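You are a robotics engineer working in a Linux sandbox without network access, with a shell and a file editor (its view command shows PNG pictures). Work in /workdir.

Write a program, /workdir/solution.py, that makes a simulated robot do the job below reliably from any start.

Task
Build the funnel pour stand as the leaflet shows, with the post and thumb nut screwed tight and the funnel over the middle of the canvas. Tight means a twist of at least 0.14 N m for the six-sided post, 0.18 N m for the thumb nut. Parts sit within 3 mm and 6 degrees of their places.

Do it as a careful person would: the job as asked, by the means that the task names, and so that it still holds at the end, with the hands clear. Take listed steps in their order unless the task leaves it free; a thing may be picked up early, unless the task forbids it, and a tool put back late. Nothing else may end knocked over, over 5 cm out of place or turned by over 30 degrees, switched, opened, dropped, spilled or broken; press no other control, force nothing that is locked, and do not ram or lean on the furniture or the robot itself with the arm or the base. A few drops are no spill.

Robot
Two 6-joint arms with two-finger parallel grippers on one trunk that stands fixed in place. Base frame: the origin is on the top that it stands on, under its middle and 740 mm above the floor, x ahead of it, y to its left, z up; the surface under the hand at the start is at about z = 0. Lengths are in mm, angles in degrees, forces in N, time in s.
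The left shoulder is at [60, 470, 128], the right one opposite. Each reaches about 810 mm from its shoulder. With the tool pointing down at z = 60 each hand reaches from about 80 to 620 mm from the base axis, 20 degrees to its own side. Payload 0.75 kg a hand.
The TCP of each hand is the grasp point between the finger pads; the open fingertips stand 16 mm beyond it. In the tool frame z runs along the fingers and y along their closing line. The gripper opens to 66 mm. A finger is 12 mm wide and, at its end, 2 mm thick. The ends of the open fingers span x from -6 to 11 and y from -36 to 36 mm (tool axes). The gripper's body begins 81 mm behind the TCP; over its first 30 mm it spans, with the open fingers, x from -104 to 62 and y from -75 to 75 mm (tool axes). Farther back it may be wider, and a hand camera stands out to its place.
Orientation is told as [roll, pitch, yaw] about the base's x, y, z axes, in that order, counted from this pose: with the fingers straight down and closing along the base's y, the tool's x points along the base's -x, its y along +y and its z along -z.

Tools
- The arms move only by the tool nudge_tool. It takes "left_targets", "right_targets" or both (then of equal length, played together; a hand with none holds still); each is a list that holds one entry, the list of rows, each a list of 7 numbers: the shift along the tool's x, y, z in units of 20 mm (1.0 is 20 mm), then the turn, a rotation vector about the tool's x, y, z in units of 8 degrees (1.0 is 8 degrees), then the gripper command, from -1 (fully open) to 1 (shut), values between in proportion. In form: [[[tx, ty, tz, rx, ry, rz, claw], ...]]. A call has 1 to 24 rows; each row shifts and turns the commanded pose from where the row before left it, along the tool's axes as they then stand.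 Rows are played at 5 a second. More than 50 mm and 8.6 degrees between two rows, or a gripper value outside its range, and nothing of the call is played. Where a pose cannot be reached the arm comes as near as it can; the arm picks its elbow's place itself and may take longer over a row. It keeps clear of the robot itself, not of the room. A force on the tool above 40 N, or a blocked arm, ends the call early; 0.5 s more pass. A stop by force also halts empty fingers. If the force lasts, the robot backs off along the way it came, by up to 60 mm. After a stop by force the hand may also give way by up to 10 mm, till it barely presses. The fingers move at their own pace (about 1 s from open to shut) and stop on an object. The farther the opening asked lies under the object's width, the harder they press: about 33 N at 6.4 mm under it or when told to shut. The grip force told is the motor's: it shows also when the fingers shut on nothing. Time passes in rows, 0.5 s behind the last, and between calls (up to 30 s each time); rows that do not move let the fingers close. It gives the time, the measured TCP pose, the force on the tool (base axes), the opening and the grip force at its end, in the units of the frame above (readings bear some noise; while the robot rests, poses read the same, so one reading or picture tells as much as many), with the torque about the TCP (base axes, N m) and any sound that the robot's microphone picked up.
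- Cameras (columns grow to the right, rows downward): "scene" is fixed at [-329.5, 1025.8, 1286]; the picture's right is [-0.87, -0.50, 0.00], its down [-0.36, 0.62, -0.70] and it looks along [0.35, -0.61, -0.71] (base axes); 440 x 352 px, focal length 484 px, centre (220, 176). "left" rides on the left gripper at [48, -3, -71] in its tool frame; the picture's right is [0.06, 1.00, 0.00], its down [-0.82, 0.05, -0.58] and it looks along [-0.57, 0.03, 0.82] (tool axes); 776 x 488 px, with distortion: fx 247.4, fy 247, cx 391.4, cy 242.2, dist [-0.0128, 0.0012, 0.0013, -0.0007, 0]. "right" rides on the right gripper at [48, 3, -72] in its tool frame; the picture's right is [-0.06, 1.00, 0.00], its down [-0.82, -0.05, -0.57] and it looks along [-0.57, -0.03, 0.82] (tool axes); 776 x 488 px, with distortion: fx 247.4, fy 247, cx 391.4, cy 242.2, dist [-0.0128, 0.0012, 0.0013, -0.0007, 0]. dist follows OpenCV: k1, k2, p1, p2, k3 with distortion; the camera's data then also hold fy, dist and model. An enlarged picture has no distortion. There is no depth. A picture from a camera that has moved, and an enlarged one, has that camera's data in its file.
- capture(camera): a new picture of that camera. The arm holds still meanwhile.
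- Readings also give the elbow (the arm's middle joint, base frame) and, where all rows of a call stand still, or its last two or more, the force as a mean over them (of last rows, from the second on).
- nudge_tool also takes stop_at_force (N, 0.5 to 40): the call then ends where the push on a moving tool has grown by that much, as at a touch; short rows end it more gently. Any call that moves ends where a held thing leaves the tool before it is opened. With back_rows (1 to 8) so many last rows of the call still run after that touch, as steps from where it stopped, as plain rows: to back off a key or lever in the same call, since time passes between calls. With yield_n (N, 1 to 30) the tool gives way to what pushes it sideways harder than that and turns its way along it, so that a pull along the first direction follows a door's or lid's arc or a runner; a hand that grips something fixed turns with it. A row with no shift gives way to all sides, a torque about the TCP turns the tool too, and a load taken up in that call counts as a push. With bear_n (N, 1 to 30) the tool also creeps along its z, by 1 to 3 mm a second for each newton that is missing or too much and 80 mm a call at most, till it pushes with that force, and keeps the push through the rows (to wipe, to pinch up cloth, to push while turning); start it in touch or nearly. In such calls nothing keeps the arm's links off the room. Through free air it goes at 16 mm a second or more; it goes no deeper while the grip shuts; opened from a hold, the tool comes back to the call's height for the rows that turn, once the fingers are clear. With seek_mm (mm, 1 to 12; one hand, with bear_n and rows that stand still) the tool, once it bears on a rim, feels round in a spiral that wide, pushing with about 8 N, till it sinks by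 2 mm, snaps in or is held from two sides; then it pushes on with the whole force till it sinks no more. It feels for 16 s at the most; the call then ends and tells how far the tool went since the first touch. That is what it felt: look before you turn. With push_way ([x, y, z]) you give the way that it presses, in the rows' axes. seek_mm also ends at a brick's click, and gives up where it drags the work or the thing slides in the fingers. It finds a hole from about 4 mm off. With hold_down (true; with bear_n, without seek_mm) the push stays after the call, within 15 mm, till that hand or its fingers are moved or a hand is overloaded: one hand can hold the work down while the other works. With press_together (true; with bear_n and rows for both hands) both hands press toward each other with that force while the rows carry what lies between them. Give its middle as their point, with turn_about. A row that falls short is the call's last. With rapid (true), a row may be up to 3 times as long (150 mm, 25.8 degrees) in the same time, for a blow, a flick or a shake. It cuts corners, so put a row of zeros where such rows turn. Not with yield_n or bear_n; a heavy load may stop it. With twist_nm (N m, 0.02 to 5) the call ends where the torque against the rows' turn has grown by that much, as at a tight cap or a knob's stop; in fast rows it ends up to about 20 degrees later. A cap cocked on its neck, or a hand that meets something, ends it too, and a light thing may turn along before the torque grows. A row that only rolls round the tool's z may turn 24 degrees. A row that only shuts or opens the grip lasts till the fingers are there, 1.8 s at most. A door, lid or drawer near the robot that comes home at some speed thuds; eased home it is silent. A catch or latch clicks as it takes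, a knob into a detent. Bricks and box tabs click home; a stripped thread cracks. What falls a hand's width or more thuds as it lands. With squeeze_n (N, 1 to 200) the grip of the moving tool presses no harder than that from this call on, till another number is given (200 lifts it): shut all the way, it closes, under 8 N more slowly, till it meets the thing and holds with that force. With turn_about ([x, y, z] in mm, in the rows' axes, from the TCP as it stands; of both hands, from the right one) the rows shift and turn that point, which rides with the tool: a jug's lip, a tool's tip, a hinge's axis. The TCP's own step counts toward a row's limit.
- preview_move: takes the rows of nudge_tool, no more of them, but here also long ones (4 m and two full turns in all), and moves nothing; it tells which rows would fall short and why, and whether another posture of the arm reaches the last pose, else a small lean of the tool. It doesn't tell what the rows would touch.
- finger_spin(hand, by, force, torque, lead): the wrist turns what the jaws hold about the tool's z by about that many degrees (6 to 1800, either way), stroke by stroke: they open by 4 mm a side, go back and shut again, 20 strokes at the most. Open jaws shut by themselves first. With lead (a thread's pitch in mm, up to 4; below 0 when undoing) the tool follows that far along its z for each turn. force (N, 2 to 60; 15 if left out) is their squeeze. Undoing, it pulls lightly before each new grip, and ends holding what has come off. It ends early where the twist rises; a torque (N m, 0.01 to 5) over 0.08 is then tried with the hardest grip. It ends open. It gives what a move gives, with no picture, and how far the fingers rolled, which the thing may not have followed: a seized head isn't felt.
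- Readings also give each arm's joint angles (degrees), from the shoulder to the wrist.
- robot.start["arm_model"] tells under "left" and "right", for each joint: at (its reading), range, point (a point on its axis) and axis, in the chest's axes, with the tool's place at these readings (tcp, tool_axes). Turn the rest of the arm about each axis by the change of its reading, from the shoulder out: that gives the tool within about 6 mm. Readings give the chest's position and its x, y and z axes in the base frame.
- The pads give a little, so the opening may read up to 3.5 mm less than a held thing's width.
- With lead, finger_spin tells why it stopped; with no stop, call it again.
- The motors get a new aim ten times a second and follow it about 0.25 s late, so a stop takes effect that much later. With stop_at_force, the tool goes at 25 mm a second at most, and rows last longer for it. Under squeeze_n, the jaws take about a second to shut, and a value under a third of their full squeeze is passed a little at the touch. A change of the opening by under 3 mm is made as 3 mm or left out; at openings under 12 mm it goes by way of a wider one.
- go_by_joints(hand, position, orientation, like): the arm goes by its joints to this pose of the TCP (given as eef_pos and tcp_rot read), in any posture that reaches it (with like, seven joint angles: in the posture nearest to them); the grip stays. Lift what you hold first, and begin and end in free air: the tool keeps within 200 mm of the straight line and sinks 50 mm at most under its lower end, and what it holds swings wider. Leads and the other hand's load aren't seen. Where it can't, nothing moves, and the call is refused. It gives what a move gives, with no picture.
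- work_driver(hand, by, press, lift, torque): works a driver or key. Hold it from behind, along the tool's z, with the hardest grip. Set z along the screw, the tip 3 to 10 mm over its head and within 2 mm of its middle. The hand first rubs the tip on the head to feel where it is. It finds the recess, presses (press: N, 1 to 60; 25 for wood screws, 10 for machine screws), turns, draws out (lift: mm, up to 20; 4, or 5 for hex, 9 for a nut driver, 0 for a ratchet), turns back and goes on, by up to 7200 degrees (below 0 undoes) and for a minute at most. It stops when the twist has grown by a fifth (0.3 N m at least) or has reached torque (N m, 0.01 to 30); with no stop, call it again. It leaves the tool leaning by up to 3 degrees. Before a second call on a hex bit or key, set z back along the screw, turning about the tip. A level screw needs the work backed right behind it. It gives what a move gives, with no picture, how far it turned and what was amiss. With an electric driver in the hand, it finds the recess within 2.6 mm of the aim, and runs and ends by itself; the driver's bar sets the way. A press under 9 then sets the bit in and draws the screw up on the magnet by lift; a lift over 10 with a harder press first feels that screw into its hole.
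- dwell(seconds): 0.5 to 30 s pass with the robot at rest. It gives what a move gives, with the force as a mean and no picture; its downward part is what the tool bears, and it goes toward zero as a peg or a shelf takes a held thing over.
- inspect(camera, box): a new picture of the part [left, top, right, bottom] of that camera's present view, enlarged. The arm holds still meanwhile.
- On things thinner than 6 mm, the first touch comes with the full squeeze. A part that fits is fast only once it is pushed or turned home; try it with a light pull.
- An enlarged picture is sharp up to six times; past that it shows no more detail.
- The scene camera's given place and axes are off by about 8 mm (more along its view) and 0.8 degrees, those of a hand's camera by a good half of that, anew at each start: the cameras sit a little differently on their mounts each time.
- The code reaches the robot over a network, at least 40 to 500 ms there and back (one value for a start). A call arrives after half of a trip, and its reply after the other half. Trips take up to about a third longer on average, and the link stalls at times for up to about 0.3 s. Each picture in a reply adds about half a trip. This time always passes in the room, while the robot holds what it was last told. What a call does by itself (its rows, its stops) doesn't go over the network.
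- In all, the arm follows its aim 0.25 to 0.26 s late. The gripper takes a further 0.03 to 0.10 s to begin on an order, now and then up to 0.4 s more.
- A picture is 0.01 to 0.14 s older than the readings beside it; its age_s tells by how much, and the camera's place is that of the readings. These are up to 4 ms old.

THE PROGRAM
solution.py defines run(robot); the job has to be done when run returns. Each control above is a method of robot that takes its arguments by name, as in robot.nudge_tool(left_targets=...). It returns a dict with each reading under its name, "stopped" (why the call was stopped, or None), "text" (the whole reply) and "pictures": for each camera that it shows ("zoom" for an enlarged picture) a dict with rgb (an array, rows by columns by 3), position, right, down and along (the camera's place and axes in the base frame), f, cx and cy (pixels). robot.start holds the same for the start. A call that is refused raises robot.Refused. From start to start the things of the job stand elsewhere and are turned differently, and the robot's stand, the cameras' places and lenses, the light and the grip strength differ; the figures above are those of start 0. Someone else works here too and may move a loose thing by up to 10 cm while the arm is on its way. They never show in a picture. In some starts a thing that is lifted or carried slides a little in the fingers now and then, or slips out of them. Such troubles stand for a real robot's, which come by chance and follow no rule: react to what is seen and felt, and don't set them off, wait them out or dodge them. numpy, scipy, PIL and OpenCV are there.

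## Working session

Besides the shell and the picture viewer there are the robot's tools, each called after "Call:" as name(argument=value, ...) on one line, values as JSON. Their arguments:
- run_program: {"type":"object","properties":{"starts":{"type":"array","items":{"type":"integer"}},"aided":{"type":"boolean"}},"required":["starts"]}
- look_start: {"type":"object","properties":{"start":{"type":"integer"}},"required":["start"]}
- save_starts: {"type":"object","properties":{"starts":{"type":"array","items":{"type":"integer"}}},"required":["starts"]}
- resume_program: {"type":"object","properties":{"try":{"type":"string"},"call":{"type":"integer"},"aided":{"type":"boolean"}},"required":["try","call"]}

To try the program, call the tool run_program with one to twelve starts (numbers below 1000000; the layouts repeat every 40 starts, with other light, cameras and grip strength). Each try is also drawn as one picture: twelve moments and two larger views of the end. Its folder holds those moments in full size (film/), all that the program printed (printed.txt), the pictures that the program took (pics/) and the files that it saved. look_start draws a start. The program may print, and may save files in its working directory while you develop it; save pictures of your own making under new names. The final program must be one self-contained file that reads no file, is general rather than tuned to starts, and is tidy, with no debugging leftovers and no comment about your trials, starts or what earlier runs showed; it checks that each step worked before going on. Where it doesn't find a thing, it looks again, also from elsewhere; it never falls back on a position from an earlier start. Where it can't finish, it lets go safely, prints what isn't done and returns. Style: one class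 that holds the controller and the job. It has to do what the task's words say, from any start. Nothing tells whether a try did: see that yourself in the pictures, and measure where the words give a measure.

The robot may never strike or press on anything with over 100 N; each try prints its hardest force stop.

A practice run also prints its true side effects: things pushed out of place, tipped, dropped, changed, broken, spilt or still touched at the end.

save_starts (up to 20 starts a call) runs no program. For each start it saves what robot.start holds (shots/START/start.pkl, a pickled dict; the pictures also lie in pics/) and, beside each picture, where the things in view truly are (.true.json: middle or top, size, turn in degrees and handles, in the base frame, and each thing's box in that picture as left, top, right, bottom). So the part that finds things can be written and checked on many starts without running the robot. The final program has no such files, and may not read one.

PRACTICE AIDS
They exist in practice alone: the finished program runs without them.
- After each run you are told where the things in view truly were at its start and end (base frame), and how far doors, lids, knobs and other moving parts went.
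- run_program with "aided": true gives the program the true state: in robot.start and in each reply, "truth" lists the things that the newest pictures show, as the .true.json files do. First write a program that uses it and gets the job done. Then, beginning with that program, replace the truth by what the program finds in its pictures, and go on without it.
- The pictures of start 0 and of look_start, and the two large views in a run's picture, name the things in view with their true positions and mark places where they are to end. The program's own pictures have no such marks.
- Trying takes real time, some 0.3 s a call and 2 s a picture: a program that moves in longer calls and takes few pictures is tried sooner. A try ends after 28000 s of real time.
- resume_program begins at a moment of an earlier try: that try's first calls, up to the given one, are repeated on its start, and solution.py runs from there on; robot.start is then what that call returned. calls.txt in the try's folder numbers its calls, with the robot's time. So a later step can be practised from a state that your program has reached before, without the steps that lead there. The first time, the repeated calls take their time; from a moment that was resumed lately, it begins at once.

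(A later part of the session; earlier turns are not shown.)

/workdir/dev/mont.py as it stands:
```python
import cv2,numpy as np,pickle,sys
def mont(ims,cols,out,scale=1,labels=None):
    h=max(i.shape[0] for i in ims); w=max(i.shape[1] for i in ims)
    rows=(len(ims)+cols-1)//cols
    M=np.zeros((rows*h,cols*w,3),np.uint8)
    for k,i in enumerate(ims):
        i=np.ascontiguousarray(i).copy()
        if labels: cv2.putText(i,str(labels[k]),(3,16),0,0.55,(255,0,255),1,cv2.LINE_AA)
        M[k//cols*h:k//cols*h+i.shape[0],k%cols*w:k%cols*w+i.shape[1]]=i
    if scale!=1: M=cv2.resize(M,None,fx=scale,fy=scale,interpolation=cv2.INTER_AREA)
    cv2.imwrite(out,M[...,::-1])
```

```bash
cd /workdir; cat dev/mk.py dev/tail.py dev/R.py dev/ed.py
```

```text
"""mk.py [RUN CALL] [until=N] [files]: the logged build; with RUN and CALL it resumes from that step's snapshot"""
import sys,build
a=sys.argv[1:]; extra=''
if a and a[0][0].isdigit(): extra+='RESUME = %r, %s\n'%tuple(a[:2]); a=a[2:]
for x in a: extra+='_J.until = %s\n'%x[6:] if x.startswith('until=') else open('/workdir/dev/'+x).read()
open('/workdir/solution.py','w').write("import os\nos.environ['OMP_NUM_THREADS']=os.environ['OPENBLAS_NUM_THREADS']='1'\n"+build.source()+open('/workdir/dev/tail.py').read()+extra)


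# ================================================================ development harness
import pickle, time, sys, os, traceback, glob, resource
np.set_printoptions(precision=1, suppress=True, linewidth=200)
_out = open(os.environ.get('OUT', 'out.txt'), 'a')
_J = Record(job=None, depth=0)
def log(*a):
    print('#%-4d' % (_J.job.robot.n if _J.job and _J.job.robot else 0) + '  ' * _J.depth, *a, file=_out, flush=True)
def _strip(rep, n):
    rep = dict(rep); pics = rep.get('pictures') or {}
    if n:
        for v in pics.values(): os.makedirs('p', exist_ok=True); cv2.imwrite('p/%d.png' % n, v['rgb'])
    rep['pictures'] = {k: {**v, 'rgb': None} for k, v in pics.items()}; return rep
SNAPPED = ['track_pan', 'measure_grip', 'detect', 'confirm', 'pick', 'shove', 'insert', 'tighten', 'move_canvas', 'travel']
def read_calls(run):
    f = open(glob.glob('/workdir/runs/%s/calls.pkl' % run)[0], 'rb')
    try:
        while 1: yield pickle.load(f)
    except (EOFError, pickle.UnpicklingError): pass
class Halt(BaseException): pass
class Recorder:
    def __init__(s, robot):
        s.r = robot; s.n = 0; s.Refused = robot.Refused; s.start = robot.start
        s.f = open('calls.pkl', 'wb'); pickle.dump((0, 'start', {}, _strip(s.start, 0)), s.f)
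    def __getattr__(s, name):
        def call(**kw):
            s.n += 1
            try: rep = getattr(s.r, name)(**kw)
            except s.r.Refused as e:
                log('REFUSED', name, e); s.n -= REFUSED_UNCOUNTED; raise
            pickle.dump((s.n, name, kw, _strip(rep, s.n if name in ('capture', 'inspect') else 0)), s.f); s.f.flush()
            if rep.get('stopped'): log('STOP', rep['stopped'][:90], *[l[-24:] for l in rep['text'].splitlines() if 'first touch' in l])
            if 'sound' in rep.get('text', '').lower(): log('SOUND', [l for l in rep['text'].splitlines() if 'sound' in l.lower()])
            return rep
        return call
REFUSED_UNCOUNTED = 0
def _pose(T): return '%s t%.0f h%.0f' % (T[:3, 3], angle(T[:3, 2], Z), heading(T[:3, 0]))
def _tool(T): return '%s lean %.0f>%.0f' % (T[:3, 3], lean_of(T), heading(T[:3, 2]))
def _show(x):
    if isinstance(x, Record): return getattr(x, 'hand', None) or getattr(x, 'name', '')
    return '%.1f' % x if isinstance(x, (int, float)) else ''
def _force(arm): return 'F%s gap %.1f' % (np.array(_J.job.reading[arm.hand + '_contact_force']), arm.gap)
def _wrap(name, after=None, enter=True):
    owner = FunnelStand if hasattr(FunnelStand, name) else None
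    fn = getattr(owner, name) if owner else globals()[name]
    def call(*a, **k):
        b = a[1:] if owner else a; t = time.process_time()
        if enter: log(name, *filter(None, map(_show, b)))
        _J.depth += enter
        try: r = fn(*a, **k)
        finally: _J.depth -= enter
        if after:
            m = after(r, *b, **k); t = time.process_time() - t
            if m: log('=' if enter else name, m, '(%.0fs)' % t if t > 3 and not enter else '')
        return r
    setattr(owner, name, call) if owner else globals().__setitem__(name, call)
_support = support
def support(*a):
    _J.last = _support(*a); return _J.last
_wrap('survey', lambda r: ' | '.join('%s %s' % (t.name, _pose(t.pose)) for t in [_J.job.pan] + _J.job.fixtures[:3]) + ' errors %s' % [a.errors[:6] for a in _J.job.arms])
for _n in ('place_pan', 'install', 'install_canvas', 'move_canvas', 'tighten', 'search', 'recover', 'set_down', 'insert'): _wrap(_n)
_wrap('find', lambda r, name, *a: '%s %s' % (name, '%s %.2f/%.2f' % (_pose(r.pose), *r.score) if r else None), False)
_wrap('refit', lambda r, *a: setattr(_J, 'refit', r), False)
_wrap('track_pan', lambda r, v: '%s %s %.2f/%.2f' % (r, _pose(_J.job.pan.pose), *_J.refit.score), False)
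_wrap('confirm', lambda r, arm, p: '%s %.2f' % (_pose(p.pose), _J.refit.score[0]), False)
_wrap('measure_grip', lambda r, arm, v: 'in tool %s axis %s h%.0f %.2f' % (arm.grip[:3, 3], 100 * arm.grip[:3, 2], heading(arm.grip[:3, 0]), _support(arm.held, v, _J.job.blockers(arm.held))[0]), False)
_wrap('take_hold', lambda r, arm, p, *a: '%s in tool %s h%.0f %s' % (p.name, arm.grip[:3, 3], heading(arm.grip[:3, 0]), _force(arm)), False)
_wrap('plan_move', lambda r, arms, sc, t, seat: r and '%s %.1f pick %s place %s %s' % (r.arm.hand, r.cost, _tool(t.pose @ r.grasp), _tool(r.place), '' if r.seat is seat else 'REST') or 'NONE', False)
_wrap('plan_canvas', lambda r, *a: r and '%.1f pick %s tilt %d place %s tilt %d' % (r.cost, _tool(r.pick[0] @ r.grasp), r.pick[1], _tool(r.place[0] @ r.grasp), r.place[1]) or 'NONE', False)
_wrap('plan_pan_place', lambda r, *a: _pose(r), False)
_wrap('shove', lambda r, plan, *a: '%s from %s by %s got %s' % (plan.arm.hand, _tool(plan.tool), (plan.move @ plan.tool - plan.tool)[:3, 3], r[:3, 3]))
_wrap('lower', lambda r, arm, goal, mouth: '%s miss %s %s' % (r, arm.tool[:3, 3] - goal[:3, 3], _force(arm)), False)
_wrap('feel_down', lambda r, arm, goal, level: '%s foot %s' % (r, ((arm.tool - goal) @ arm.grip)[:3, 3]), False)
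_wrap('track_base', lambda r, p, v: p.seat[0] != 'pan' and '%s %.2f' % (_pose(_J.job.named(p.seat[0]).pose), _J.refit.score[0]), False)
_wrap('on_seat', lambda r, p: '%s %s' % (r, twist_of(inverse(_J.job.seat_of(p)) @ p.pose)[:3]), False)
_wrap('ring_offset', lambda r, p: '%.2f' % r, False)
_wrap('roll', lambda r, arm, d, **k: r and 'q5 %.0f T%s %s' % (arm.q[5], 100 * np.array(_J.job.reading[arm.hand + '_wrist_torque']), _force(arm)), False)
_wrap('gone', lambda r, t, *a: r and t.name, False)
_wrap('route', lambda r, arm, sc, goal: r is None and 'NONE %s -> %s' % (_tool(arm.tool), _tool(goal)), False)
_init = Setback.__init__
Setback.__init__ = lambda s, m: (log('SETBACK', m), _init(s, m))[1]
# ---- snapshots
import io
_IDS = {id(v): (n, k) for n, kind in KINDS.items() for k, v in vars(kind).items() if v is not None}
class _Rgb(np.ndarray): pass
_make_view = make_view
def make_view(picture, arm, reading):
    v = _make_view(picture, arm, reading); v.rgb = v.rgb.view(_Rgb); v.rgb.call = _J.job.robot.n if _J.job else 0; return v
class _P(pickle.Pickler):
    def persistent_id(s, o):
        if id(o) in _IDS: return ('kind', *_IDS[id(o)])
        if isinstance(o, _Rgb) and hasattr(o, 'call'): return ('rgb', o.call)
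        if isinstance(o, Recorder): return ('robot',)
class _U(pickle.Unpickler):
    def persistent_load(s, p):
        if p[0] == 'kind': return getattr(KINDS.get(p[1]), p[2], None)
        if p[0] == 'robot': return None
        rgb = cv2.GaussianBlur(cv2.imread('/workdir/runs/%s/p/%d.png' % (s.run, p[1])), (0, 0), 0.7).view(_Rgb); rgb.call = p[1]; return rgb
def snap(label, *args):
    if not _J.job.robot or not _J.job.robot.r: return
    b = io.BytesIO(); state = dict(vars(_J.job)); state['reading'] = {k: v for k, v in state['reading'].items() if k != 'pictures'}
    _P(b).dump((state, args))
    with open('snaps.pkl', 'ab') as f: pickle.dump((_J.job.robot.n, label, b.getvalue()), f)
def snaps(run):
    f = open('/workdir/runs/%s/snaps.pkl' % run, 'rb')
    try:
        while 1: yield pickle.load(f)
    except (EOFError, pickle.UnpicklingError): pass
def unsnap(run, data):
    u = _U(io.BytesIO(data)); u.run = run; state, args = u.load(); job = FunnelStand.__new__(FunnelStand); vars(job).update(state); return job, args
def _snapping(name):
    fn = getattr(FunnelStand, name)
    def call(s, *a, **k):
        snap(name, a, k); return fn(s, *a, **k)
    setattr(FunnelStand, name, call)
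for _n in SNAPPED: _snapping(_n)
_persist = FunnelStand.persist
def _persist2(s, step, *a):
    _J.step += 1
    if _J.step <= _J.skip: return True
    if _J.step > _J.until: return False
    def again():
        _J.tries[_J.step] = _J.tries.get(_J.step, 0) + 1
        if _J.tries[_J.step] > _J.most: raise Halt()
        log('STEP', _J.step); snap('step', _J.step); return step()
    return _persist(s, again, *a)
FunnelStand.persist = _persist2
_J.step, _J.skip, _J.until, _J.tries, _J.most = 0, 0, 99, {}, 5
RESUME = None
def run(robot):
    rec = Recorder(robot); _J.job = FunnelStand(rec)
    if RESUME:
        _J.job, (step,) = unsnap(RESUME[0], [d for n, label, d in snaps(RESUME[0]) if (n, label) == (RESUME[1], 'step')][-1])
        _J.job.robot, rec.n, _J.skip = rec, RESUME[1], step - 1
    try: _J.job.build()
    except Halt: log('HALT'); print('halted in step', _J.step)
    except Exception: log(traceback.format_exc()); raise
    log('END t=%.0f cpu=%.0f mem=%d' % (_J.job.reading['t'], time.process_time(), resource.getrusage(resource.RUSAGE_SELF).ru_maxrss / 1024))
"""from R import *; J,(a,k)=state('028_start3',200,'track_pan') -> job state and arguments at that snapshot; sol.* holds the program"""
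import os,sys,types,linecache,build
os.environ.setdefault('OUT','/dev/stdout'); os.environ['OMP_NUM_THREADS']=os.environ['OPENBLAS_NUM_THREADS']='1'
text=build.source()+open('/workdir/dev/tail.py').read(); sol=types.ModuleType('sol'); sys.modules['sol']=sol
linecache.cache['/workdir/dev/_sol.py']=(len(text),None,text.splitlines(True),'/workdir/dev/_sol.py'); exec(compile(text,'/workdir/dev/_sol.py','exec'),sol.__dict__)
globals().update({k:v for k,v in sol.__dict__.items() if not k.startswith('__')})
from mont import mont
def states(run,label,lo=0,hi=99999):
    for n,l,d in snaps(run):
        if l==label and lo<=n<=hi:
            J,a=unsnap(run,d); J.n=n; sol._J.job=J; sol._J.depth=0; yield J,a
def state(run,n,label): return next(states(run,label,n))
def draw(v,things,blockers=(),gamma=1,W=500):
    s=min(W/v.rgb.shape[1],W/v.rgb.shape[0]); im=cv2.resize((255*(np.asarray(v.rgb)/255.)**gamma).astype(np.uint8),None,fx=s,fy=s,interpolation=cv2.INTER_AREA if s<1 else cv2.INTER_CUBIC)
    for t in things:
        for u in (outline(v,t,blockers,5/s).pixels+.5)*s-.5: cv2.circle(im,tuple(np.round(u*16).astype(int).tolist()),12,(0,255,0),-1,cv2.LINE_AA,4)
    return im
def show(ims,cols=3,labels=None): mont(ims,cols,'/workdir/pics/a.png',labels=labels)
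def edit(path, *pairs):
    path='/workdir/'+path; s=open(path).read()
    for a,b in pairs:
        assert s.count(a)==1,(s.count(a),a)
        s=s.replace(a,b)
    open(path,'w').write(s)
def redef(path, name, text):
    """replaces a function or method"""
    import re
    path='/workdir/'+path; s=open(path).read(); ind=re.match(r' *',text.lstrip('\n'))[0]
    m=re.search(r'^%sdef %s\(.*?(?=\n+(?:%s|)[^ \n]|\Z)'%(ind,name,ind),s,re.S|re.M); assert m,name
    open(path,'w').write(s[:m.start()]+text.strip('\n')+s[m.end():]+('\n' if m.end()==len(s) else ''))
```

```bash
cd /workdir/dev; python3 mk.py && python3 -c "
import ast;ast.parse(open('/workdir/solution.py').read())" && wc -l ../solution.py; free -m; df -h /workdir | tail -1
```

```text
1976 ../solution.py
               total        used        free      shared  buff/cache   available
Mem:            3984         370        3487          13         356        3614
Swap:              0           0           0
/dev/vda        252G  4.1G   78G   5% /
```

Call:
run_program(starts=[36,0,18,39,1,24,10,5], aided=true)

```text
start 36: the program crashed; ended at 83 s after 57 calls; force stops 0; side effects: none; picture: runs/031_start36/film.png
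truly, at the start (base frame, mm): drip pan middle [289.0, 12.0, 11.0], turned 92.0 degrees; canvas riser middle [388.0, 366.0, 21.0], turned -179.0 degrees; canvas riser middle [412.0, 245.0, 21.0], turned -101.0 degrees; canvas riser middle [282.0, 193.0, 21.0], turned 136.0 degrees; canvas riser middle [367.0, 178.0, 21.0], turned -111.0 degrees; small canvas middle [282.0, 285.0, 49.0], turned -93.0 degrees; spacer sleeve middle [261.0, -217.0, 31.0], turned 58.0 degrees; ring arm middle [285.0, -324.0, 16.0], turned -89.0 degrees; pouring funnel middle [432.0, -164.0, 22.0], turned 147.0 degrees; funnel divider middle [331.0, -209.0, 28.0], turned -37.0 degrees; six-sided post middle [406.0, -356.0, 82.0], turned 91.0 degrees; thumb nut middle [213.0, -212.0, 14.0], turned -97.0 degrees; funnel board middle [315.0, -278.0, 31.0], turned -89.0 degrees; riser board middle [322.0, 283.0, 21.0], turned -93.0 degrees; funnel stand leaflet middle [592.0, 7.0, 133.0], turned -92.0 degrees; red painting t-shirt middle [256.0, -529.0, 35.0], its own corners (two of the hem, then the upper outer ends) [[197.0, -553.0, 1.0], [247.0, -506.0, 1.0], [362.0, -539.0, 1.0], [281.0, -568.0, 1.0]], the middle of its top edge [272.0, -550.0, 77.0], 17% lying open
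truly, at the end (base frame, mm): drip pan middle [289.0, 12.0, 11.0], turned 92.0 degrees; canvas riser middle [388.0, 366.0, 21.0], turned -179.0 degrees; canvas riser middle [412.0, 245.0, 21.0], turned -101.0 degrees; canvas riser middle [282.0, 193.0, 21.0], turned 136.0 degrees; canvas riser middle [367.0, 178.0, 21.0], turned -111.0 degrees; small canvas middle [282.0, 285.0, 49.0], turned -93.0 degrees; spacer sleeve middle [261.0, -217.0, 31.0], turned 58.0 degrees; ring arm middle [285.0, -324.0, 16.0], turned -89.0 degrees; pouring funnel middle [432.0, -164.0, 22.0], turned 147.0 degrees; funnel divider middle [331.0, -209.0, 28.0], turned -37.0 degrees; six-sided post middle [406.0, -356.0, 82.0], turned 91.0 degrees; thumb nut middle [213.0, -212.0, 14.0], turned -97.0 degrees; riser board middle [322.0, 283.0, 21.0], turned -93.0 degrees; red painting t-shirt middle [256.0, -529.0, 35.0], its own corners (two of the hem, then the upper outer ends) [[197.0, -553.0, 1.0], [247.0, -506.0, 1.0], [362.0, -539.0, 1.0], [281.0, -568.0, 1.0]], the middle of its top edge [272.0, -550.0, 77.0], 17% lying open; funnel board middle [315.0, -278.0, 31.0], turned -89.0 degrees; yellow towel middle [285.0, 536.0, 22.0], its own corners [[229.0, 581.0, 1.0], [191.0, 496.0, 28.0], [217.0, 469.0, 1.0], [424.0, 474.0, 3.0]], 28% lying open
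Traceback (most recent call last):
  File "solution.py", line 1973, in run
    try: _J.job.build()
         ~~~~~~~~~~~~^^
  File "solution.py", line 1830, in build
    while todo and self.persist(todo[0][1], self.recover):
                   ~~~~~~~~~~~~^^^^^^^^^^^^^^^^^^^^^^^^^^
  File "solution.py", line 1964, in _persist2
    return _persist(s, again, *a)
  File "solution.py", line 1811, in persist
    step()
    ~~~~^^
  File "solution.py", line 1963, in again
    log('STEP', _J.step); snap('step', _J.step); return step()
                                                        ~~~~^^
  File "solution.py", line 1888, in call
    try: r = fn(*a, **k)
             ~~^^^^^^^^^
  File "solution.py", line 1388, in survey
    if not self.detect(self.parts[-1], own, middle_of(board), 220, 0.3):
           ~~~~~~~~~~~^^^^^^^^^^^^^^^^^^^^^^^^^^^^^^^^^^^^^^^^^^^^^^^^^
  File "solution.py", line 1952, in call
    snap(name, a, k); return fn(s, *a, **k)
                             ~~^^^^^^^^^^^^
  File "solution.py", line 1395, in detect
    seated = radius > 50 and part.seat and self.named(part.seat[0]).built
                                           ~~~~~~~~~~^^^^^^^^^^^^^^
  File "solution.py", line 1196, in named
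    return next(thing for thing in [*self.fixtures, self.pan, *self.parts] if thing.name == name)
StopIteration

start 0: the program crashed; ended at 96 s after 57 calls; force stops 0; side effects: none; picture: runs/031_start0/film.png
truly, at the start (base frame, mm): drip pan middle [212.0, 6.0, 11.0], turned -179.0 degrees; canvas riser middle [376.0, 340.0, 21.0], turned 59.0 degrees; canvas riser middle [341.0, 199.0, 21.0], turned -122.0 degrees; canvas riser middle [411.0, 261.0, 21.0], turned -42.0 degrees; canvas riser middle [231.0, 174.0, 21.0], turned -126.0 degrees; small canvas middle [274.0, 267.0, 49.0], turned -90.0 degrees; spacer sleeve middle [428.0, -219.0, 31.0], turned 15.0 degrees; ring arm middle [284.0, -293.0, 16.0], turned 175.0 degrees; pouring funnel middle [411.0, -123.0, 23.0], turned -41.0 degrees; funnel divider middle [273.0, -154.0, 28.0], turned -146.0 degrees; six-sided post middle [405.0, -335.0, 82.0], turned 90.0 degrees; thumb nut middle [193.0, -189.0, 14.0], turned -64.0 degrees; funnel board middle [315.0, -255.0, 31.0], turned -90.0 degrees; riser board middle [314.0, 267.0, 21.0], turned -90.0 degrees; funnel stand leaflet middle [575.0, -2.0, 133.0], turned -91.0 degrees; red painting t-shirt middle [256.0, -529.0, 35.0], its own corners (two of the hem, then the upper outer ends) [[197.0, -553.0, 1.0], [247.0, -506.0, 1.0], [362.0, -539.0, 1.0], [281.0, -568.0, 1.0]], the middle of its top edge [272.0, -550.0, 77.0], 17% lying open
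truly, at the end (base frame, mm): drip pan middle [212.0, 6.0, 11.0], turned -179.0 degrees; canvas riser middle [376.0, 340.0, 21.0], turned 59.0 degrees; canvas riser middle [341.0, 199.0, 21.0], turned -122.0 degrees; canvas riser middle [411.0, 261.0, 21.0], turned -42.0 degrees; canvas riser middle [231.0, 174.0, 21.0], turned -126.0 degrees; small canvas middle [274.0, 267.0, 49.0], turned -90.0 degrees; spacer sleeve middle [428.0, -219.0, 31.0], turned 15.0 degrees; ring arm middle [284.0, -293.0, 16.0], turned 175.0 degrees; pouring funnel middle [411.0, -123.0, 23.0], turned -41.0 degrees; funnel divider middle [273.0, -154.0, 28.0], turned -146.0 degrees; six-sided post middle [405.0, -335.0, 82.0], turned 90.0 degrees; thumb nut middle [193.0, -189.0, 14.0], turned -64.0 degrees; riser board middle [314.0, 267.0, 21.0], turned -90.0 degrees; red painting t-shirt middle [256.0, -529.0, 35.0], its own corners (two of the hem, then the upper outer ends) [[197.0, -553.0, 1.0], [247.0, -506.0, 1.0], [362.0, -539.0, 1.0], [281.0, -568.0, 1.0]], the middle of its top edge [272.0, -550.0, 77.0], 17% lying open; funnel board middle [315.0, -255.0, 31.0], turned -90.0 degrees; yellow towel middle [285.0, 536.0, 22.0], its own corners [[229.0, 581.0, 1.0], [191.0, 496.0, 28.0], [217.0, 469.0, 1.0], [424.0, 474.0, 3.0]], 28% lying open
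Traceback (most recent call last):
  File "solution.py", line 1973, in run
    try: _J.job.build()
         ~~~~~~~~~~~~^^
  File "solution.py", line 1830, in build
    while todo and self.persist(todo[0][1], self.recover):
                   ~~~~~~~~~~~~^^^^^^^^^^^^^^^^^^^^^^^^^^
  File "solution.py", line 1964, in _persist2
    return _persist(s, again, *a)
  File "solution.py", line 1811, in persist
    step()
    ~~~~^^
  File "solution.py", line 1963, in again
    log('STEP', _J.step); snap('step', _J.step); return step()
                                                        ~~~~^^
  File "solution.py", line 1888, in call
    try: r = fn(*a, **k)
             ~~^^^^^^^^^
  File "solution.py", line 1388, in survey
    if not self.detect(self.parts[-1], own, middle_of(board), 220, 0.3):
           ~~~~~~~~~~~^^^^^^^^^^^^^^^^^^^^^^^^^^^^^^^^^^^^^^^^^^^^^^^^^
  File "solution.py", line 1952, in call
    snap(name, a, k); return fn(s, *a, **k)
                             ~~^^^^^^^^^^^^
  File "solution.py", line 1395, in detect
    seated = radius > 50 and part.seat and self.named(part.seat[0]).built
                                           ~~~~~~~~~~^^^^^^^^^^^^^^
  File "solution.py", line 1196, in named
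    return next(thing for thing in [*self.fixtures, self.pan, *self.parts] if thing.name == name)
StopIteration

start 18: the program crashed; ended at 93 s after 57 calls; force stops 0; side effects: none; picture: runs/031_start18/film.png
truly, at the start (base frame, mm): drip pan middle [230.0, 9.0, 11.0], turned 13.0 degrees; canvas riser middle [405.0, 362.0, 21.0], turned 90.0 degrees; canvas riser middle [206.0, 189.0, 21.0], turned -36.0 degrees; canvas riser middle [379.0, 262.0, 21.0], turned 55.0 degrees; canvas riser middle [396.0, 193.0, 21.0], turned 63.0 degrees; small canvas middle [275.0, 275.0, 49.0], turned -90.0 degrees; spacer sleeve middle [466.0, -283.0, 25.0], turned 35.0 degrees; ring arm middle [275.0, -322.0, 16.0], turned -54.0 degrees; pouring funnel middle [386.0, -110.0, 20.0], turned 33.0 degrees; funnel divider middle [305.0, -195.0, 28.0], turned 110.0 degrees; six-sided post middle [405.0, -335.0, 82.0], turned 90.0 degrees; thumb nut middle [184.0, -217.0, 11.0], turned -115.0 degrees; funnel board middle [315.0, -255.0, 31.0], turned -90.0 degrees; riser board middle [315.0, 275.0, 21.0], turned -90.0 degrees; funnel stand leaflet middle [591.0, 7.0, 133.0], turned -88.0 degrees; red painting t-shirt middle [256.0, -529.0, 35.0], its own corners (two of the hem, then the upper outer ends) [[197.0, -553.0, 1.0], [247.0, -506.0, 1.0], [362.0, -539.0, 1.0], [281.0, -568.0, 1.0]], the middle of its top edge [272.0, -550.0, 77.0], 17% lying open
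truly, at the end (base frame, mm): drip pan middle [230.0, 9.0, 11.0], turned 13.0 degrees; canvas riser middle [405.0, 362.0, 21.0], turned 90.0 degrees; canvas riser middle [206.0, 189.0, 21.0], turned -36.0 degrees; canvas riser middle [379.0, 262.0, 21.0], turned 55.0 degrees; canvas riser middle [396.0, 193.0, 21.0], turned 63.0 degrees; small canvas middle [275.0, 275.0, 49.0], turned -90.0 degrees; spacer sleeve middle [466.0, -283.0, 25.0], turned 35.0 degrees; ring arm middle [275.0, -322.0, 16.0], turned -54.0 degrees; pouring funnel middle [386.0, -110.0, 20.0], turned 33.0 degrees; funnel divider middle [305.0, -195.0, 28.0], turned 110.0 degrees; six-sided post middle [405.0, -335.0, 82.0], turned 90.0 degrees; thumb nut middle [184.0, -217.0, 11.0], turned -115.0 degrees; riser board middle [315.0, 275.0, 21.0], turned -90.0 degrees; red painting t-shirt middle [256.0, -529.0, 35.0], its own corners (two of the hem, then the upper outer ends) [[197.0, -553.0, 1.0], [247.0, -506.0, 1.0], [362.0, -539.0, 1.0], [281.0, -568.0, 1.0]], the middle of its top edge [272.0, -550.0, 77.0], 17% lying open; funnel board middle [315.0, -255.0, 31.0], turned -90.0 degrees; yellow towel middle [285.0, 536.0, 22.0], its own corners [[229.0, 581.0, 1.0], [191.0, 496.0, 28.0], [217.0, 469.0, 1.0], [424.0, 474.0, 3.0]], 28% lying open
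Traceback (most recent call last):
  File "solution.py", line 1973, in run
    try: _J.job.build()
         ~~~~~~~~~~~~^^
  File "solution.py", line 1830, in build
    while todo and self.persist(todo[0][1], self.recover):
                   ~~~~~~~~~~~~^^^^^^^^^^^^^^^^^^^^^^^^^^
  File "solution.py", line 1964, in _persist2
    return _persist(s, again, *a)
  File "solution.py", line 1811, in persist
    step()
    ~~~~^^
  File "solution.py", line 1963, in again
    log('STEP', _J.step); snap('step', _J.step); return step()
                                                        ~~~~^^
  File "solution.py", line 1888, in call
    try: r = fn(*a, **k)
             ~~^^^^^^^^^
  File "solution.py", line 1388, in survey
    if not self.detect(self.parts[-1], own, middle_of(board), 220, 0.3):
           ~~~~~~~~~~~^^^^^^^^^^^^^^^^^^^^^^^^^^^^^^^^^^^^^^^^^^^^^^^^^
  File "solution.py", line 1952, in call
    snap(name, a, k); return fn(s, *a, **k)
                             ~~^^^^^^^^^^^^
  File "solution.py", line 1395, in detect
    seated = radius > 50 and part.seat and self.named(part.seat[0]).built
                                           ~~~~~~~~~~^^^^^^^^^^^^^^
  File "solution.py", line 1196, in named
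    return next(thing for thing in [*self.fixtures, self.pan, *self.parts] if thing.name == name)
StopIteration

start 39: the program crashed; ended at 96 s after 57 calls; force stops 0; side effects: none; picture: runs/031_start39/film.png
truly, at the start (base frame, mm): drip pan middle [305.0, 10.0, 11.0], turned -90.0 degrees; canvas riser middle [352.0, 229.0, 21.0], turned -71.0 degrees; canvas riser middle [393.0, 322.0, 21.0], turned 126.0 degrees; canvas riser middle [358.0, 174.0, 21.0], turned 178.0 degrees; small canvas middle [275.0, 275.0, 49.0], turned -90.0 degrees; spacer sleeve middle [416.0, -262.0, 31.0], turned 179.0 degrees; ring arm middle [285.0, -300.0, 16.0], turned -90.0 degrees; pouring funnel middle [439.0, -111.0, 20.0], turned 169.0 degrees; funnel divider middle [288.0, -225.0, 28.0], turned -119.0 degrees; six-sided post middle [405.0, -335.0, 82.0], turned 90.0 degrees; thumb nut middle [183.0, -232.0, 11.0], turned -86.0 degrees; funnel board middle [315.0, -255.0, 31.0], turned -90.0 degrees; funnel stand leaflet middle [585.0, 10.0, 133.0], turned -90.0 degrees; riser board middle [315.0, 275.0, 21.0], turned -90.0 degrees; red painting t-shirt middle [256.0, -529.0, 35.0], its own corners (two of the hem, then the upper outer ends) [[196.0, -553.0, 1.0], [247.0, -506.0, 1.0], [362.0, -540.0, 1.0], [280.0, -568.0, 1.0]], the middle of its top edge [272.0, -550.0, 77.0], 17% lying open
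truly, at the end (base frame, mm): drip pan middle [305.0, 10.0, 11.0], turned -90.0 degrees; canvas riser middle [352.0, 229.0, 21.0], turned -71.0 degrees; canvas riser middle [393.0, 322.0, 21.0], turned 126.0 degrees; canvas riser middle [358.0, 174.0, 21.0], turned 178.0 degrees; canvas riser middle [211.0, 177.0, 21.0], turned 51.0 degrees; small canvas middle [275.0, 275.0, 49.0], turned -90.0 degrees; spacer sleeve middle [416.0, -262.0, 31.0], turned 179.0 degrees; ring arm middle [285.0, -300.0, 16.0], turned -90.0 degrees; pouring funnel middle [439.0, -111.0, 20.0], turned 169.0 degrees; funnel divider middle [288.0, -225.0, 28.0], turned -119.0 degrees; six-sided post middle [405.0, -335.0, 82.0], turned 90.0 degrees; thumb nut middle [183.0, -232.0, 11.0], turned -86.0 degrees; riser board middle [315.0, 275.0, 21.0], turned -90.0 degrees; red painting t-shirt middle [256.0, -529.0, 35.0], its own corners (two of the hem, then the upper outer ends) [[196.0, -553.0, 1.0], [247.0, -506.0, 1.0], [362.0, -540.0, 1.0], [280.0, -568.0, 1.0]], the middle of its top edge [272.0, -550.0, 77.0], 17% lying open; funnel board middle [315.0, -255.0, 31.0], turned -90.0 degrees; yellow towel middle [285.0, 536.0, 22.0], its own corners [[229.0, 580.0, 1.0], [191.0, 496.0, 28.0], [217.0, 469.0, 1.0], [425.0, 474.0, 3.0]], 28% lying open
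Traceback (most recent call last):
  File "solution.py", line 1973, in run
    try: _J.job.build()
         ~~~~~~~~~~~~^^
  File "solution.py", line 1830, in build
    while todo and self.persist(todo[0][1], self.recover):
                   ~~~~~~~~~~~~^^^^^^^^^^^^^^^^^^^^^^^^^^
  File "solution.py", line 1964, in _persist2
    return _persist(s, again, *a)
  File "solution.py", line 1811, in persist
    step()
    ~~~~^^
  File "solution.py", line 1963, in again
    log('STEP', _J.step); snap('step', _J.step); return step()
                                                        ~~~~^^
  File "solution.py", line 1888, in call
    try: r = fn(*a, **k)
             ~~^^^^^^^^^
  File "solution.py", line 1388, in survey
    if not self.detect(self.parts[-1], own, middle_of(board), 220, 0.3):
           ~~~~~~~~~~~^^^^^^^^^^^^^^^^^^^^^^^^^^^^^^^^^^^^^^^^^^^^^^^^^
  File "solution.py", line 1952, in call
    snap(name, a, k); return fn(s, *a, **k)
                             ~~^^^^^^^^^^^^
  File "solution.py", line 1395, in detect
    seated = radius > 50 and part.seat and self.named(part.seat[0]).built
                                           ~~~~~~~~~~^^^^^^^^^^^^^^
  File "solution.py", line 1196, in named
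    return next(thing for thing in [*self.fixtures, self.pan, *self.parts] if thing.name == name)
StopIteration

start 1: the program crashed; ended at 95 s after 57 calls; force stops 0; side effects: none; picture: runs/031_start1/film.png
truly, at the start (base frame, mm): drip pan middle [355.0, 10.0, 11.0], turned -90.0 degrees; canvas riser middle [461.0, 334.0, 21.0], turned -79.0 degrees; canvas riser middle [411.0, 187.0, 21.0], turned 75.0 degrees; canvas riser middle [259.0, 136.0, 12.0], turned -10.0 degrees; canvas riser middle [320.0, 158.0, 19.0], turned 10.0 degrees; small canvas middle [325.0, 275.0, 49.0], turned -90.0 degrees; spacer sleeve middle [458.0, -123.0, 17.0], turned -40.0 degrees; ring arm middle [335.0, -300.0, 16.0], turned -90.0 degrees; pouring funnel middle [484.0, -233.0, 43.0], turned -1.0 degrees; funnel divider middle [379.0, -182.0, 28.0], turned 137.0 degrees; six-sided post middle [455.0, -335.0, 82.0], turned 90.0 degrees; thumb nut middle [242.0, -204.0, 14.0], turned 103.0 degrees; funnel board middle [365.0, -255.0, 31.0], turned -90.0 degrees; riser board middle [365.0, 275.0, 21.0], turned -90.0 degrees; funnel stand leaflet middle [648.0, 54.0, 133.0], turned -90.0 degrees; red painting t-shirt middle [306.0, -529.0, 35.0], its own corners (two of the hem, then the upper outer ends) [[246.0, -553.0, 1.0], [297.0, -506.0, 1.0], [412.0, -540.0, 1.0], [330.0, -568.0, 1.0]], the middle of its top edge [322.0, -550.0, 77.0], 17% lying open
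truly, at the end (base frame, mm): drip pan middle [355.0, 10.0, 11.0], turned -90.0 degrees; canvas riser middle [461.0, 334.0, 21.0], turned -79.0 degrees; canvas riser middle [411.0, 187.0, 21.0], turned 75.0 degrees; canvas riser middle [259.0, 136.0, 12.0], turned -10.0 degrees; canvas riser middle [320.0, 158.0, 19.0], turned 10.0 degrees; small canvas middle [325.0, 275.0, 49.0], turned -90.0 degrees; spacer sleeve middle [458.0, -123.0, 17.0], turned -40.0 degrees; ring arm middle [335.0, -300.0, 16.0], turned -90.0 degrees; pouring funnel middle [484.0, -233.0, 43.0], turned -1.0 degrees; funnel divider middle [379.0, -182.0, 28.0], turned 137.0 degrees; six-sided post middle [455.0, -335.0, 82.0], turned 90.0 degrees; thumb nut middle [242.0, -204.0, 14.0], turned 103.0 degrees; riser board middle [365.0, 275.0, 21.0], turned -90.0 degrees; red painting t-shirt middle [306.0, -529.0, 35.0], its own corners (two of the hem, then the upper outer ends) [[246.0, -553.0, 1.0], [297.0, -506.0, 1.0], [412.0, -540.0, 1.0], [330.0, -568.0, 1.0]], the middle of its top edge [322.0, -550.0, 77.0], 17% lying open; funnel board middle [365.0, -255.0, 31.0], turned -90.0 degrees; yellow towel middle [335.0, 536.0, 22.0], its own corners [[279.0, 580.0, 1.0], [241.0, 496.0, 28.0], [267.0, 469.0, 1.0], [475.0, 474.0, 3.0]], 28% lying open
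Traceback (most recent call last):
  File "solution.py", line 1973, in run
    try: _J.job.build()
         ~~~~~~~~~~~~^^
  File "solution.py", line 1830, in build
    while todo and self.persist(todo[0][1], self.recover):
                   ~~~~~~~~~~~~^^^^^^^^^^^^^^^^^^^^^^^^^^
  File "solution.py", line 1964, in _persist2
    return _persist(s, again, *a)
  File "solution.py", line 1811, in persist
    step()
    ~~~~^^
  File "solution.py", line 1963, in again
    log('STEP', _J.step); snap('step', _J.step); return step()
                                                        ~~~~^^
  File "solution.py", line 1888, in call
    try: r = fn(*a, **k)
             ~~^^^^^^^^^
  File "solution.py", line 1388, in survey
    if not self.detect(self.parts[-1], own, middle_of(board), 220, 0.3):
           ~~~~~~~~~~~^^^^^^^^^^^^^^^^^^^^^^^^^^^^^^^^^^^^^^^^^^^^^^^^^
  File "solution.py", line 1952, in call
    snap(name, a, k); return fn(s, *a, **k)
                             ~~^^^^^^^^^^^^
  File "solution.py", line 1395, in detect
    seated = radius > 50 and part.seat and self.named(part.seat[0]).built
                                           ~~~~~~~~~~^^^^^^^^^^^^^^
  File "solution.py", line 1196, in named
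    return next(thing for thing in [*self.fixtures, self.pan, *self.parts] if thing.name == name)
StopIteration

start 24: the program crashed; ended at 106 s after 57 calls; force stops 0; side effects: none; picture: runs/031_start24/film.png
truly, at the start (base frame, mm): drip pan middle [241.0, 55.0, 11.0], turned -106.0 degrees; canvas riser middle [446.0, 461.0, 12.0], turned -164.0 degrees; canvas riser middle [405.0, 295.0, 21.0], turned -20.0 degrees; canvas riser middle [460.0, 252.0, 21.0], turned 57.0 degrees; canvas riser middle [357.0, 232.0, 21.0], turned -46.0 degrees; small canvas middle [325.0, 325.0, 49.0], turned -90.0 degrees; spacer sleeve middle [515.0, -107.0, 14.0], turned -64.0 degrees; ring arm middle [335.0, -250.0, 16.0], turned -90.0 degrees; pouring funnel middle [498.0, -203.0, 37.0], turned -48.0 degrees; funnel divider middle [355.0, -145.0, 28.0], turned 110.0 degrees; six-sided post middle [455.0, -285.0, 82.0], turned 90.0 degrees; thumb nut middle [275.0, -130.0, 14.0], turned 90.0 degrees; funnel board middle [365.0, -205.0, 31.0], turned -90.0 degrees; riser board middle [365.0, 325.0, 21.0], turned -90.0 degrees; funnel stand leaflet middle [635.0, 60.0, 133.0], turned -90.0 degrees; red painting t-shirt middle [306.0, -479.0, 35.0], its own corners (two of the hem, then the upper outer ends) [[246.0, -503.0, 1.0], [297.0, -456.0, 1.0], [412.0, -490.0, 1.0], [330.0, -518.0, 1.0]], the middle of its top edge [322.0, -500.0, 77.0], 17% lying open
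truly, at the end (base frame, mm): drip pan middle [241.0, 55.0, 11.0], turned -106.0 degrees; canvas riser middle [446.0, 461.0, 12.0], turned -164.0 degrees; canvas riser middle [405.0, 295.0, 21.0], turned -20.0 degrees; canvas riser middle [460.0, 252.0, 21.0], turned 57.0 degrees; canvas riser middle [357.0, 232.0, 21.0], turned -46.0 degrees; small canvas middle [325.0, 325.0, 49.0], turned -90.0 degrees; spacer sleeve middle [515.0, -107.0, 14.0], turned -64.0 degrees; ring arm middle [335.0, -250.0, 16.0], turned -90.0 degrees; pouring funnel middle [498.0, -203.0, 37.0], turned -48.0 degrees; funnel divider middle [355.0, -145.0, 28.0], turned 110.0 degrees; six-sided post middle [455.0, -285.0, 82.0], turned 90.0 degrees; thumb nut middle [275.0, -130.0, 14.0], turned 90.0 degrees; red painting t-shirt middle [306.0, -479.0, 35.0], its own corners (two of the hem, then the upper outer ends) [[246.0, -503.0, 1.0], [297.0, -456.0, 1.0], [412.0, -490.0, 1.0], [330.0, -518.0, 1.0]], the middle of its top edge [322.0, -500.0, 77.0], 17% lying open; riser board middle [365.0, 325.0, 21.0], turned -90.0 degrees; funnel board middle [365.0, -205.0, 31.0], turned -90.0 degrees; yellow towel middle [335.0, 586.0, 22.0], its own corners [[279.0, 630.0, 1.0], [241.0, 546.0, 28.0], [267.0, 519.0, 1.0], [475.0, 524.0, 3.0]], 28% lying open
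Traceback (most recent call last):
  File "solution.py", line 1973, in run
    try: _J.job.build()
         ~~~~~~~~~~~~^^
  File "solution.py", line 1830, in build
    while todo and self.persist(todo[0][1], self.recover):
                   ~~~~~~~~~~~~^^^^^^^^^^^^^^^^^^^^^^^^^^
  File "solution.py", line 1964, in _persist2
    return _persist(s, again, *a)
  File "solution.py", line 1811, in persist
    step()
    ~~~~^^
  File "solution.py", line 1963, in again
    log('STEP', _J.step); snap('step', _J.step); return step()
                                                        ~~~~^^
  File "solution.py", line 1888, in call
    try: r = fn(*a, **k)
             ~~^^^^^^^^^
  File "solution.py", line 1388, in survey
    if not self.detect(self.parts[-1], own, middle_of(board), 220, 0.3):
           ~~~~~~~~~~~^^^^^^^^^^^^^^^^^^^^^^^^^^^^^^^^^^^^^^^^^^^^^^^^^
  File "solution.py", line 1952, in call
    snap(name, a, k); return fn(s, *a, **k)
                             ~~^^^^^^^^^^^^
  File "solution.py", line 1395, in detect
    seated = radius > 50 and part.seat and self.named(part.seat[0]).built
                                           ~~~~~~~~~~^^^^^^^^^^^^^^
  File "solution.py", line 1196, in named
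    return next(thing for thing in [*self.fixtures, self.pan, *self.parts] if thing.name == name)
StopIteration

start 10: the program crashed; ended at 97 s after 57 calls; force stops 0; side effects: none; picture: runs/031_start10/film.png
truly, at the start (base frame, mm): drip pan middle [382.0, 69.0, 11.0], turned -92.0 degrees; canvas riser middle [363.0, 217.0, 21.0], turned 117.0 degrees; canvas riser middle [455.0, 354.0, 21.0], turned 90.0 degrees; canvas riser middle [397.0, 282.0, 21.0], turned -9.0 degrees; canvas riser middle [445.0, 273.0, 21.0], turned -142.0 degrees; small canvas middle [325.0, 325.0, 49.0], turned -90.0 degrees; spacer sleeve middle [431.0, -85.0, 9.0], turned -4.0 degrees; ring arm middle [331.0, -284.0, 16.0], turned -107.0 degrees; pouring funnel middle [485.0, -121.0, 43.0], turned 166.0 degrees; funnel divider middle [279.0, -113.0, 28.0], turned 61.0 degrees; six-sided post middle [432.0, -303.0, 82.0], turned 83.0 degrees; thumb nut middle [241.0, -183.0, 14.0], turned 128.0 degrees; funnel board middle [351.0, -213.0, 31.0], turned -97.0 degrees; riser board middle [365.0, 325.0, 21.0], turned -90.0 degrees; funnel stand leaflet middle [635.0, 60.0, 133.0], turned -90.0 degrees; red painting t-shirt middle [306.0, -479.0, 35.0], its own corners (two of the hem, then the upper outer ends) [[246.0, -503.0, 1.0], [297.0, -456.0, 1.0], [412.0, -490.0, 1.0], [330.0, -518.0, 1.0]], the middle of its top edge [322.0, -500.0, 77.0], 17% lying open
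truly, at the end (base frame, mm): drip pan middle [382.0, 69.0, 11.0], turned -92.0 degrees; canvas riser middle [363.0, 217.0, 21.0], turned 117.0 degrees; canvas riser middle [455.0, 354.0, 21.0], turned 90.0 degrees; canvas riser middle [397.0, 282.0, 21.0], turned -9.0 degrees; canvas riser middle [445.0, 273.0, 21.0], turned -142.0 degrees; small canvas middle [325.0, 325.0, 49.0], turned -90.0 degrees; spacer sleeve middle [431.0, -85.0, 9.0], turned -4.0 degrees; ring arm middle [331.0, -284.0, 16.0], turned -107.0 degrees; pouring funnel middle [485.0, -121.0, 43.0], turned 166.0 degrees; funnel divider middle [279.0, -113.0, 28.0], turned 61.0 degrees; six-sided post middle [432.0, -303.0, 82.0], turned 83.0 degrees; thumb nut middle [241.0, -183.0, 14.0], turned 128.0 degrees; red painting t-shirt middle [306.0, -479.0, 35.0], its own corners (two of the hem, then the upper outer ends) [[246.0, -503.0, 1.0], [297.0, -456.0, 1.0], [412.0, -490.0, 1.0], [330.0, -518.0, 1.0]], the middle of its top edge [322.0, -500.0, 77.0], 17% lying open; riser board middle [365.0, 325.0, 21.0], turned -90.0 degrees; funnel board middle [351.0, -213.0, 31.0], turned -97.0 degrees; yellow towel middle [335.0, 586.0, 22.0], its own corners [[279.0, 630.0, 1.0], [241.0, 546.0, 28.0], [267.0, 519.0, 1.0], [475.0, 524.0, 3.0]], 28% lying open
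Traceback (most recent call last):
  File "solution.py", line 1973, in run
    try: _J.job.build()
         ~~~~~~~~~~~~^^
  File "solution.py", line 1830, in build
    while todo and self.persist(todo[0][1], self.recover):
                   ~~~~~~~~~~~~^^^^^^^^^^^^^^^^^^^^^^^^^^
  File "solution.py", line 1964, in _persist2
    return _persist(s, again, *a)
  File "solution.py", line 1811, in persist
    step()
    ~~~~^^
  File "solution.py", line 1963, in again
    log('STEP', _J.step); snap('step', _J.step); return step()
                                                        ~~~~^^
  File "solution.py", line 1888, in call
    try: r = fn(*a, **k)
             ~~^^^^^^^^^
  File "solution.py", line 1388, in survey
    if not self.detect(self.parts[-1], own, middle_of(board), 220, 0.3):
           ~~~~~~~~~~~^^^^^^^^^^^^^^^^^^^^^^^^^^^^^^^^^^^^^^^^^^^^^^^^^
  File "solution.py", line 1952, in call
    snap(name, a, k); return fn(s, *a, **k)
                             ~~^^^^^^^^^^^^
  File "solution.py", line 1395, in detect
    seated = radius > 50 and part.seat and self.named(part.seat[0]).built
                                           ~~~~~~~~~~^^^^^^^^^^^^^^
  File "solution.py", line 1196, in named
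    return next(thing for thing in [*self.fixtures, self.pan, *self.parts] if thing.name == name)
StopIteration

start 5: the program crashed; ended at 85 s after 57 calls; force stops 0; side effects: none; picture: runs/031_start5/film.png
truly, at the start (base frame, mm): drip pan middle [334.0, -39.0, 11.0], turned 100.0 degrees; canvas riser middle [449.0, 292.0, 21.0], turned 105.0 degrees; canvas riser middle [357.0, 139.0, 21.0], turned -81.0 degrees; canvas riser middle [421.0, 195.0, 21.0], turned -67.0 degrees; canvas riser middle [254.0, 182.0, 21.0], turned 3.0 degrees; small canvas middle [336.0, 237.0, 49.0], turned -97.0 degrees; spacer sleeve middle [441.0, -316.0, 31.0], turned -35.0 degrees; ring arm middle [336.0, -347.0, 16.0], turned -65.0 degrees; pouring funnel middle [440.0, -245.0, 49.0], turned 90.0 degrees; funnel divider middle [306.0, -216.0, 28.0], turned -34.0 degrees; six-sided post middle [455.0, -385.0, 82.0], turned 90.0 degrees; thumb nut middle [224.0, -231.0, 8.0], turned 49.0 degrees; riser board middle [376.0, 231.0, 21.0], turned -97.0 degrees; funnel board middle [365.0, -305.0, 31.0], turned -90.0 degrees; funnel stand leaflet middle [648.0, -9.0, 133.0], turned -91.0 degrees; red painting t-shirt middle [306.0, -579.0, 35.0], its own corners (two of the hem, then the upper outer ends) [[246.0, -603.0, 1.0], [297.0, -556.0, 1.0], [412.0, -590.0, 1.0], [330.0, -618.0, 1.0]], the middle of its top edge [322.0, -600.0, 77.0], 17% lying open
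truly, at the end (base frame, mm): drip pan middle [334.0, -39.0, 11.0], turned 100.0 degrees; canvas riser middle [449.0, 292.0, 21.0], turned 105.0 degrees; canvas riser middle [357.0, 139.0, 21.0], turned -81.0 degrees; canvas riser middle [421.0, 195.0, 21.0], turned -67.0 degrees; canvas riser middle [254.0, 182.0, 21.0], turned 3.0 degrees; small canvas middle [336.0, 237.0, 49.0], turned -97.0 degrees; spacer sleeve middle [441.0, -316.0, 31.0], turned -35.0 degrees; ring arm middle [336.0, -347.0, 16.0], turned -65.0 degrees; pouring funnel middle [440.0, -245.0, 49.0], turned 90.0 degrees; funnel divider middle [306.0, -216.0, 28.0], turned -34.0 degrees; six-sided post middle [455.0, -385.0, 82.0], turned 90.0 degrees; thumb nut middle [224.0, -231.0, 8.0], turned 49.0 degrees; yellow towel middle [335.0, 486.0, 22.0], its own corners [[279.0, 530.0, 1.0], [241.0, 446.0, 28.0], [267.0, 419.0, 1.0], [475.0, 424.0, 3.0]], 28% lying open; funnel board middle [365.0, -305.0, 31.0], turned -90.0 degrees; riser board middle [376.0, 231.0, 21.0], turned -97.0 degrees; red painting t-shirt middle [306.0, -579.0, 35.0], its own corners (two of the hem, then the upper outer ends) [[246.0, -603.0, 1.0], [297.0, -556.0, 1.0], [412.0, -590.0, 1.0], [330.0, -618.0, 1.0]], the middle of its top edge [322.0, -600.0, 77.0], 17% lying open
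Traceback (most recent call last):
  File "solution.py", line 1973, in run
    try: _J.job.build()
         ~~~~~~~~~~~~^^
  File "solution.py", line 1830, in build
    while todo and self.persist(todo[0][1], self.recover):
                   ~~~~~~~~~~~~^^^^^^^^^^^^^^^^^^^^^^^^^^
  File "solution.py", line 1964, in _persist2
    return _persist(s, again, *a)
  File "solution.py", line 1811, in persist
    step()
    ~~~~^^
  File "solution.py", line 1963, in again
    log('STEP', _J.step); snap('step', _J.step); return step()
                                                        ~~~~^^
  File "solution.py", line 1888, in call
    try: r = fn(*a, **k)
             ~~^^^^^^^^^
  File "solution.py", line 1388, in survey
    if not self.detect(self.parts[-1], own, middle_of(board), 220, 0.3):
           ~~~~~~~~~~~^^^^^^^^^^^^^^^^^^^^^^^^^^^^^^^^^^^^^^^^^^^^^^^^^
  File "solution.py", line 1952, in call
    snap(name, a, k); return fn(s, *a, **k)
                             ~~^^^^^^^^^^^^
  File "solution.py", line 1395, in detect
    seated = radius > 50 and part.seat and self.named(part.seat[0]).built
                                           ~~~~~~~~~~^^^^^^^^^^^^^^
  File "solution.py", line 1196, in named
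    return next(thing for thing in [*self.fixtures, self.pan, *self.parts] if thing.name == name)
StopIteration
```

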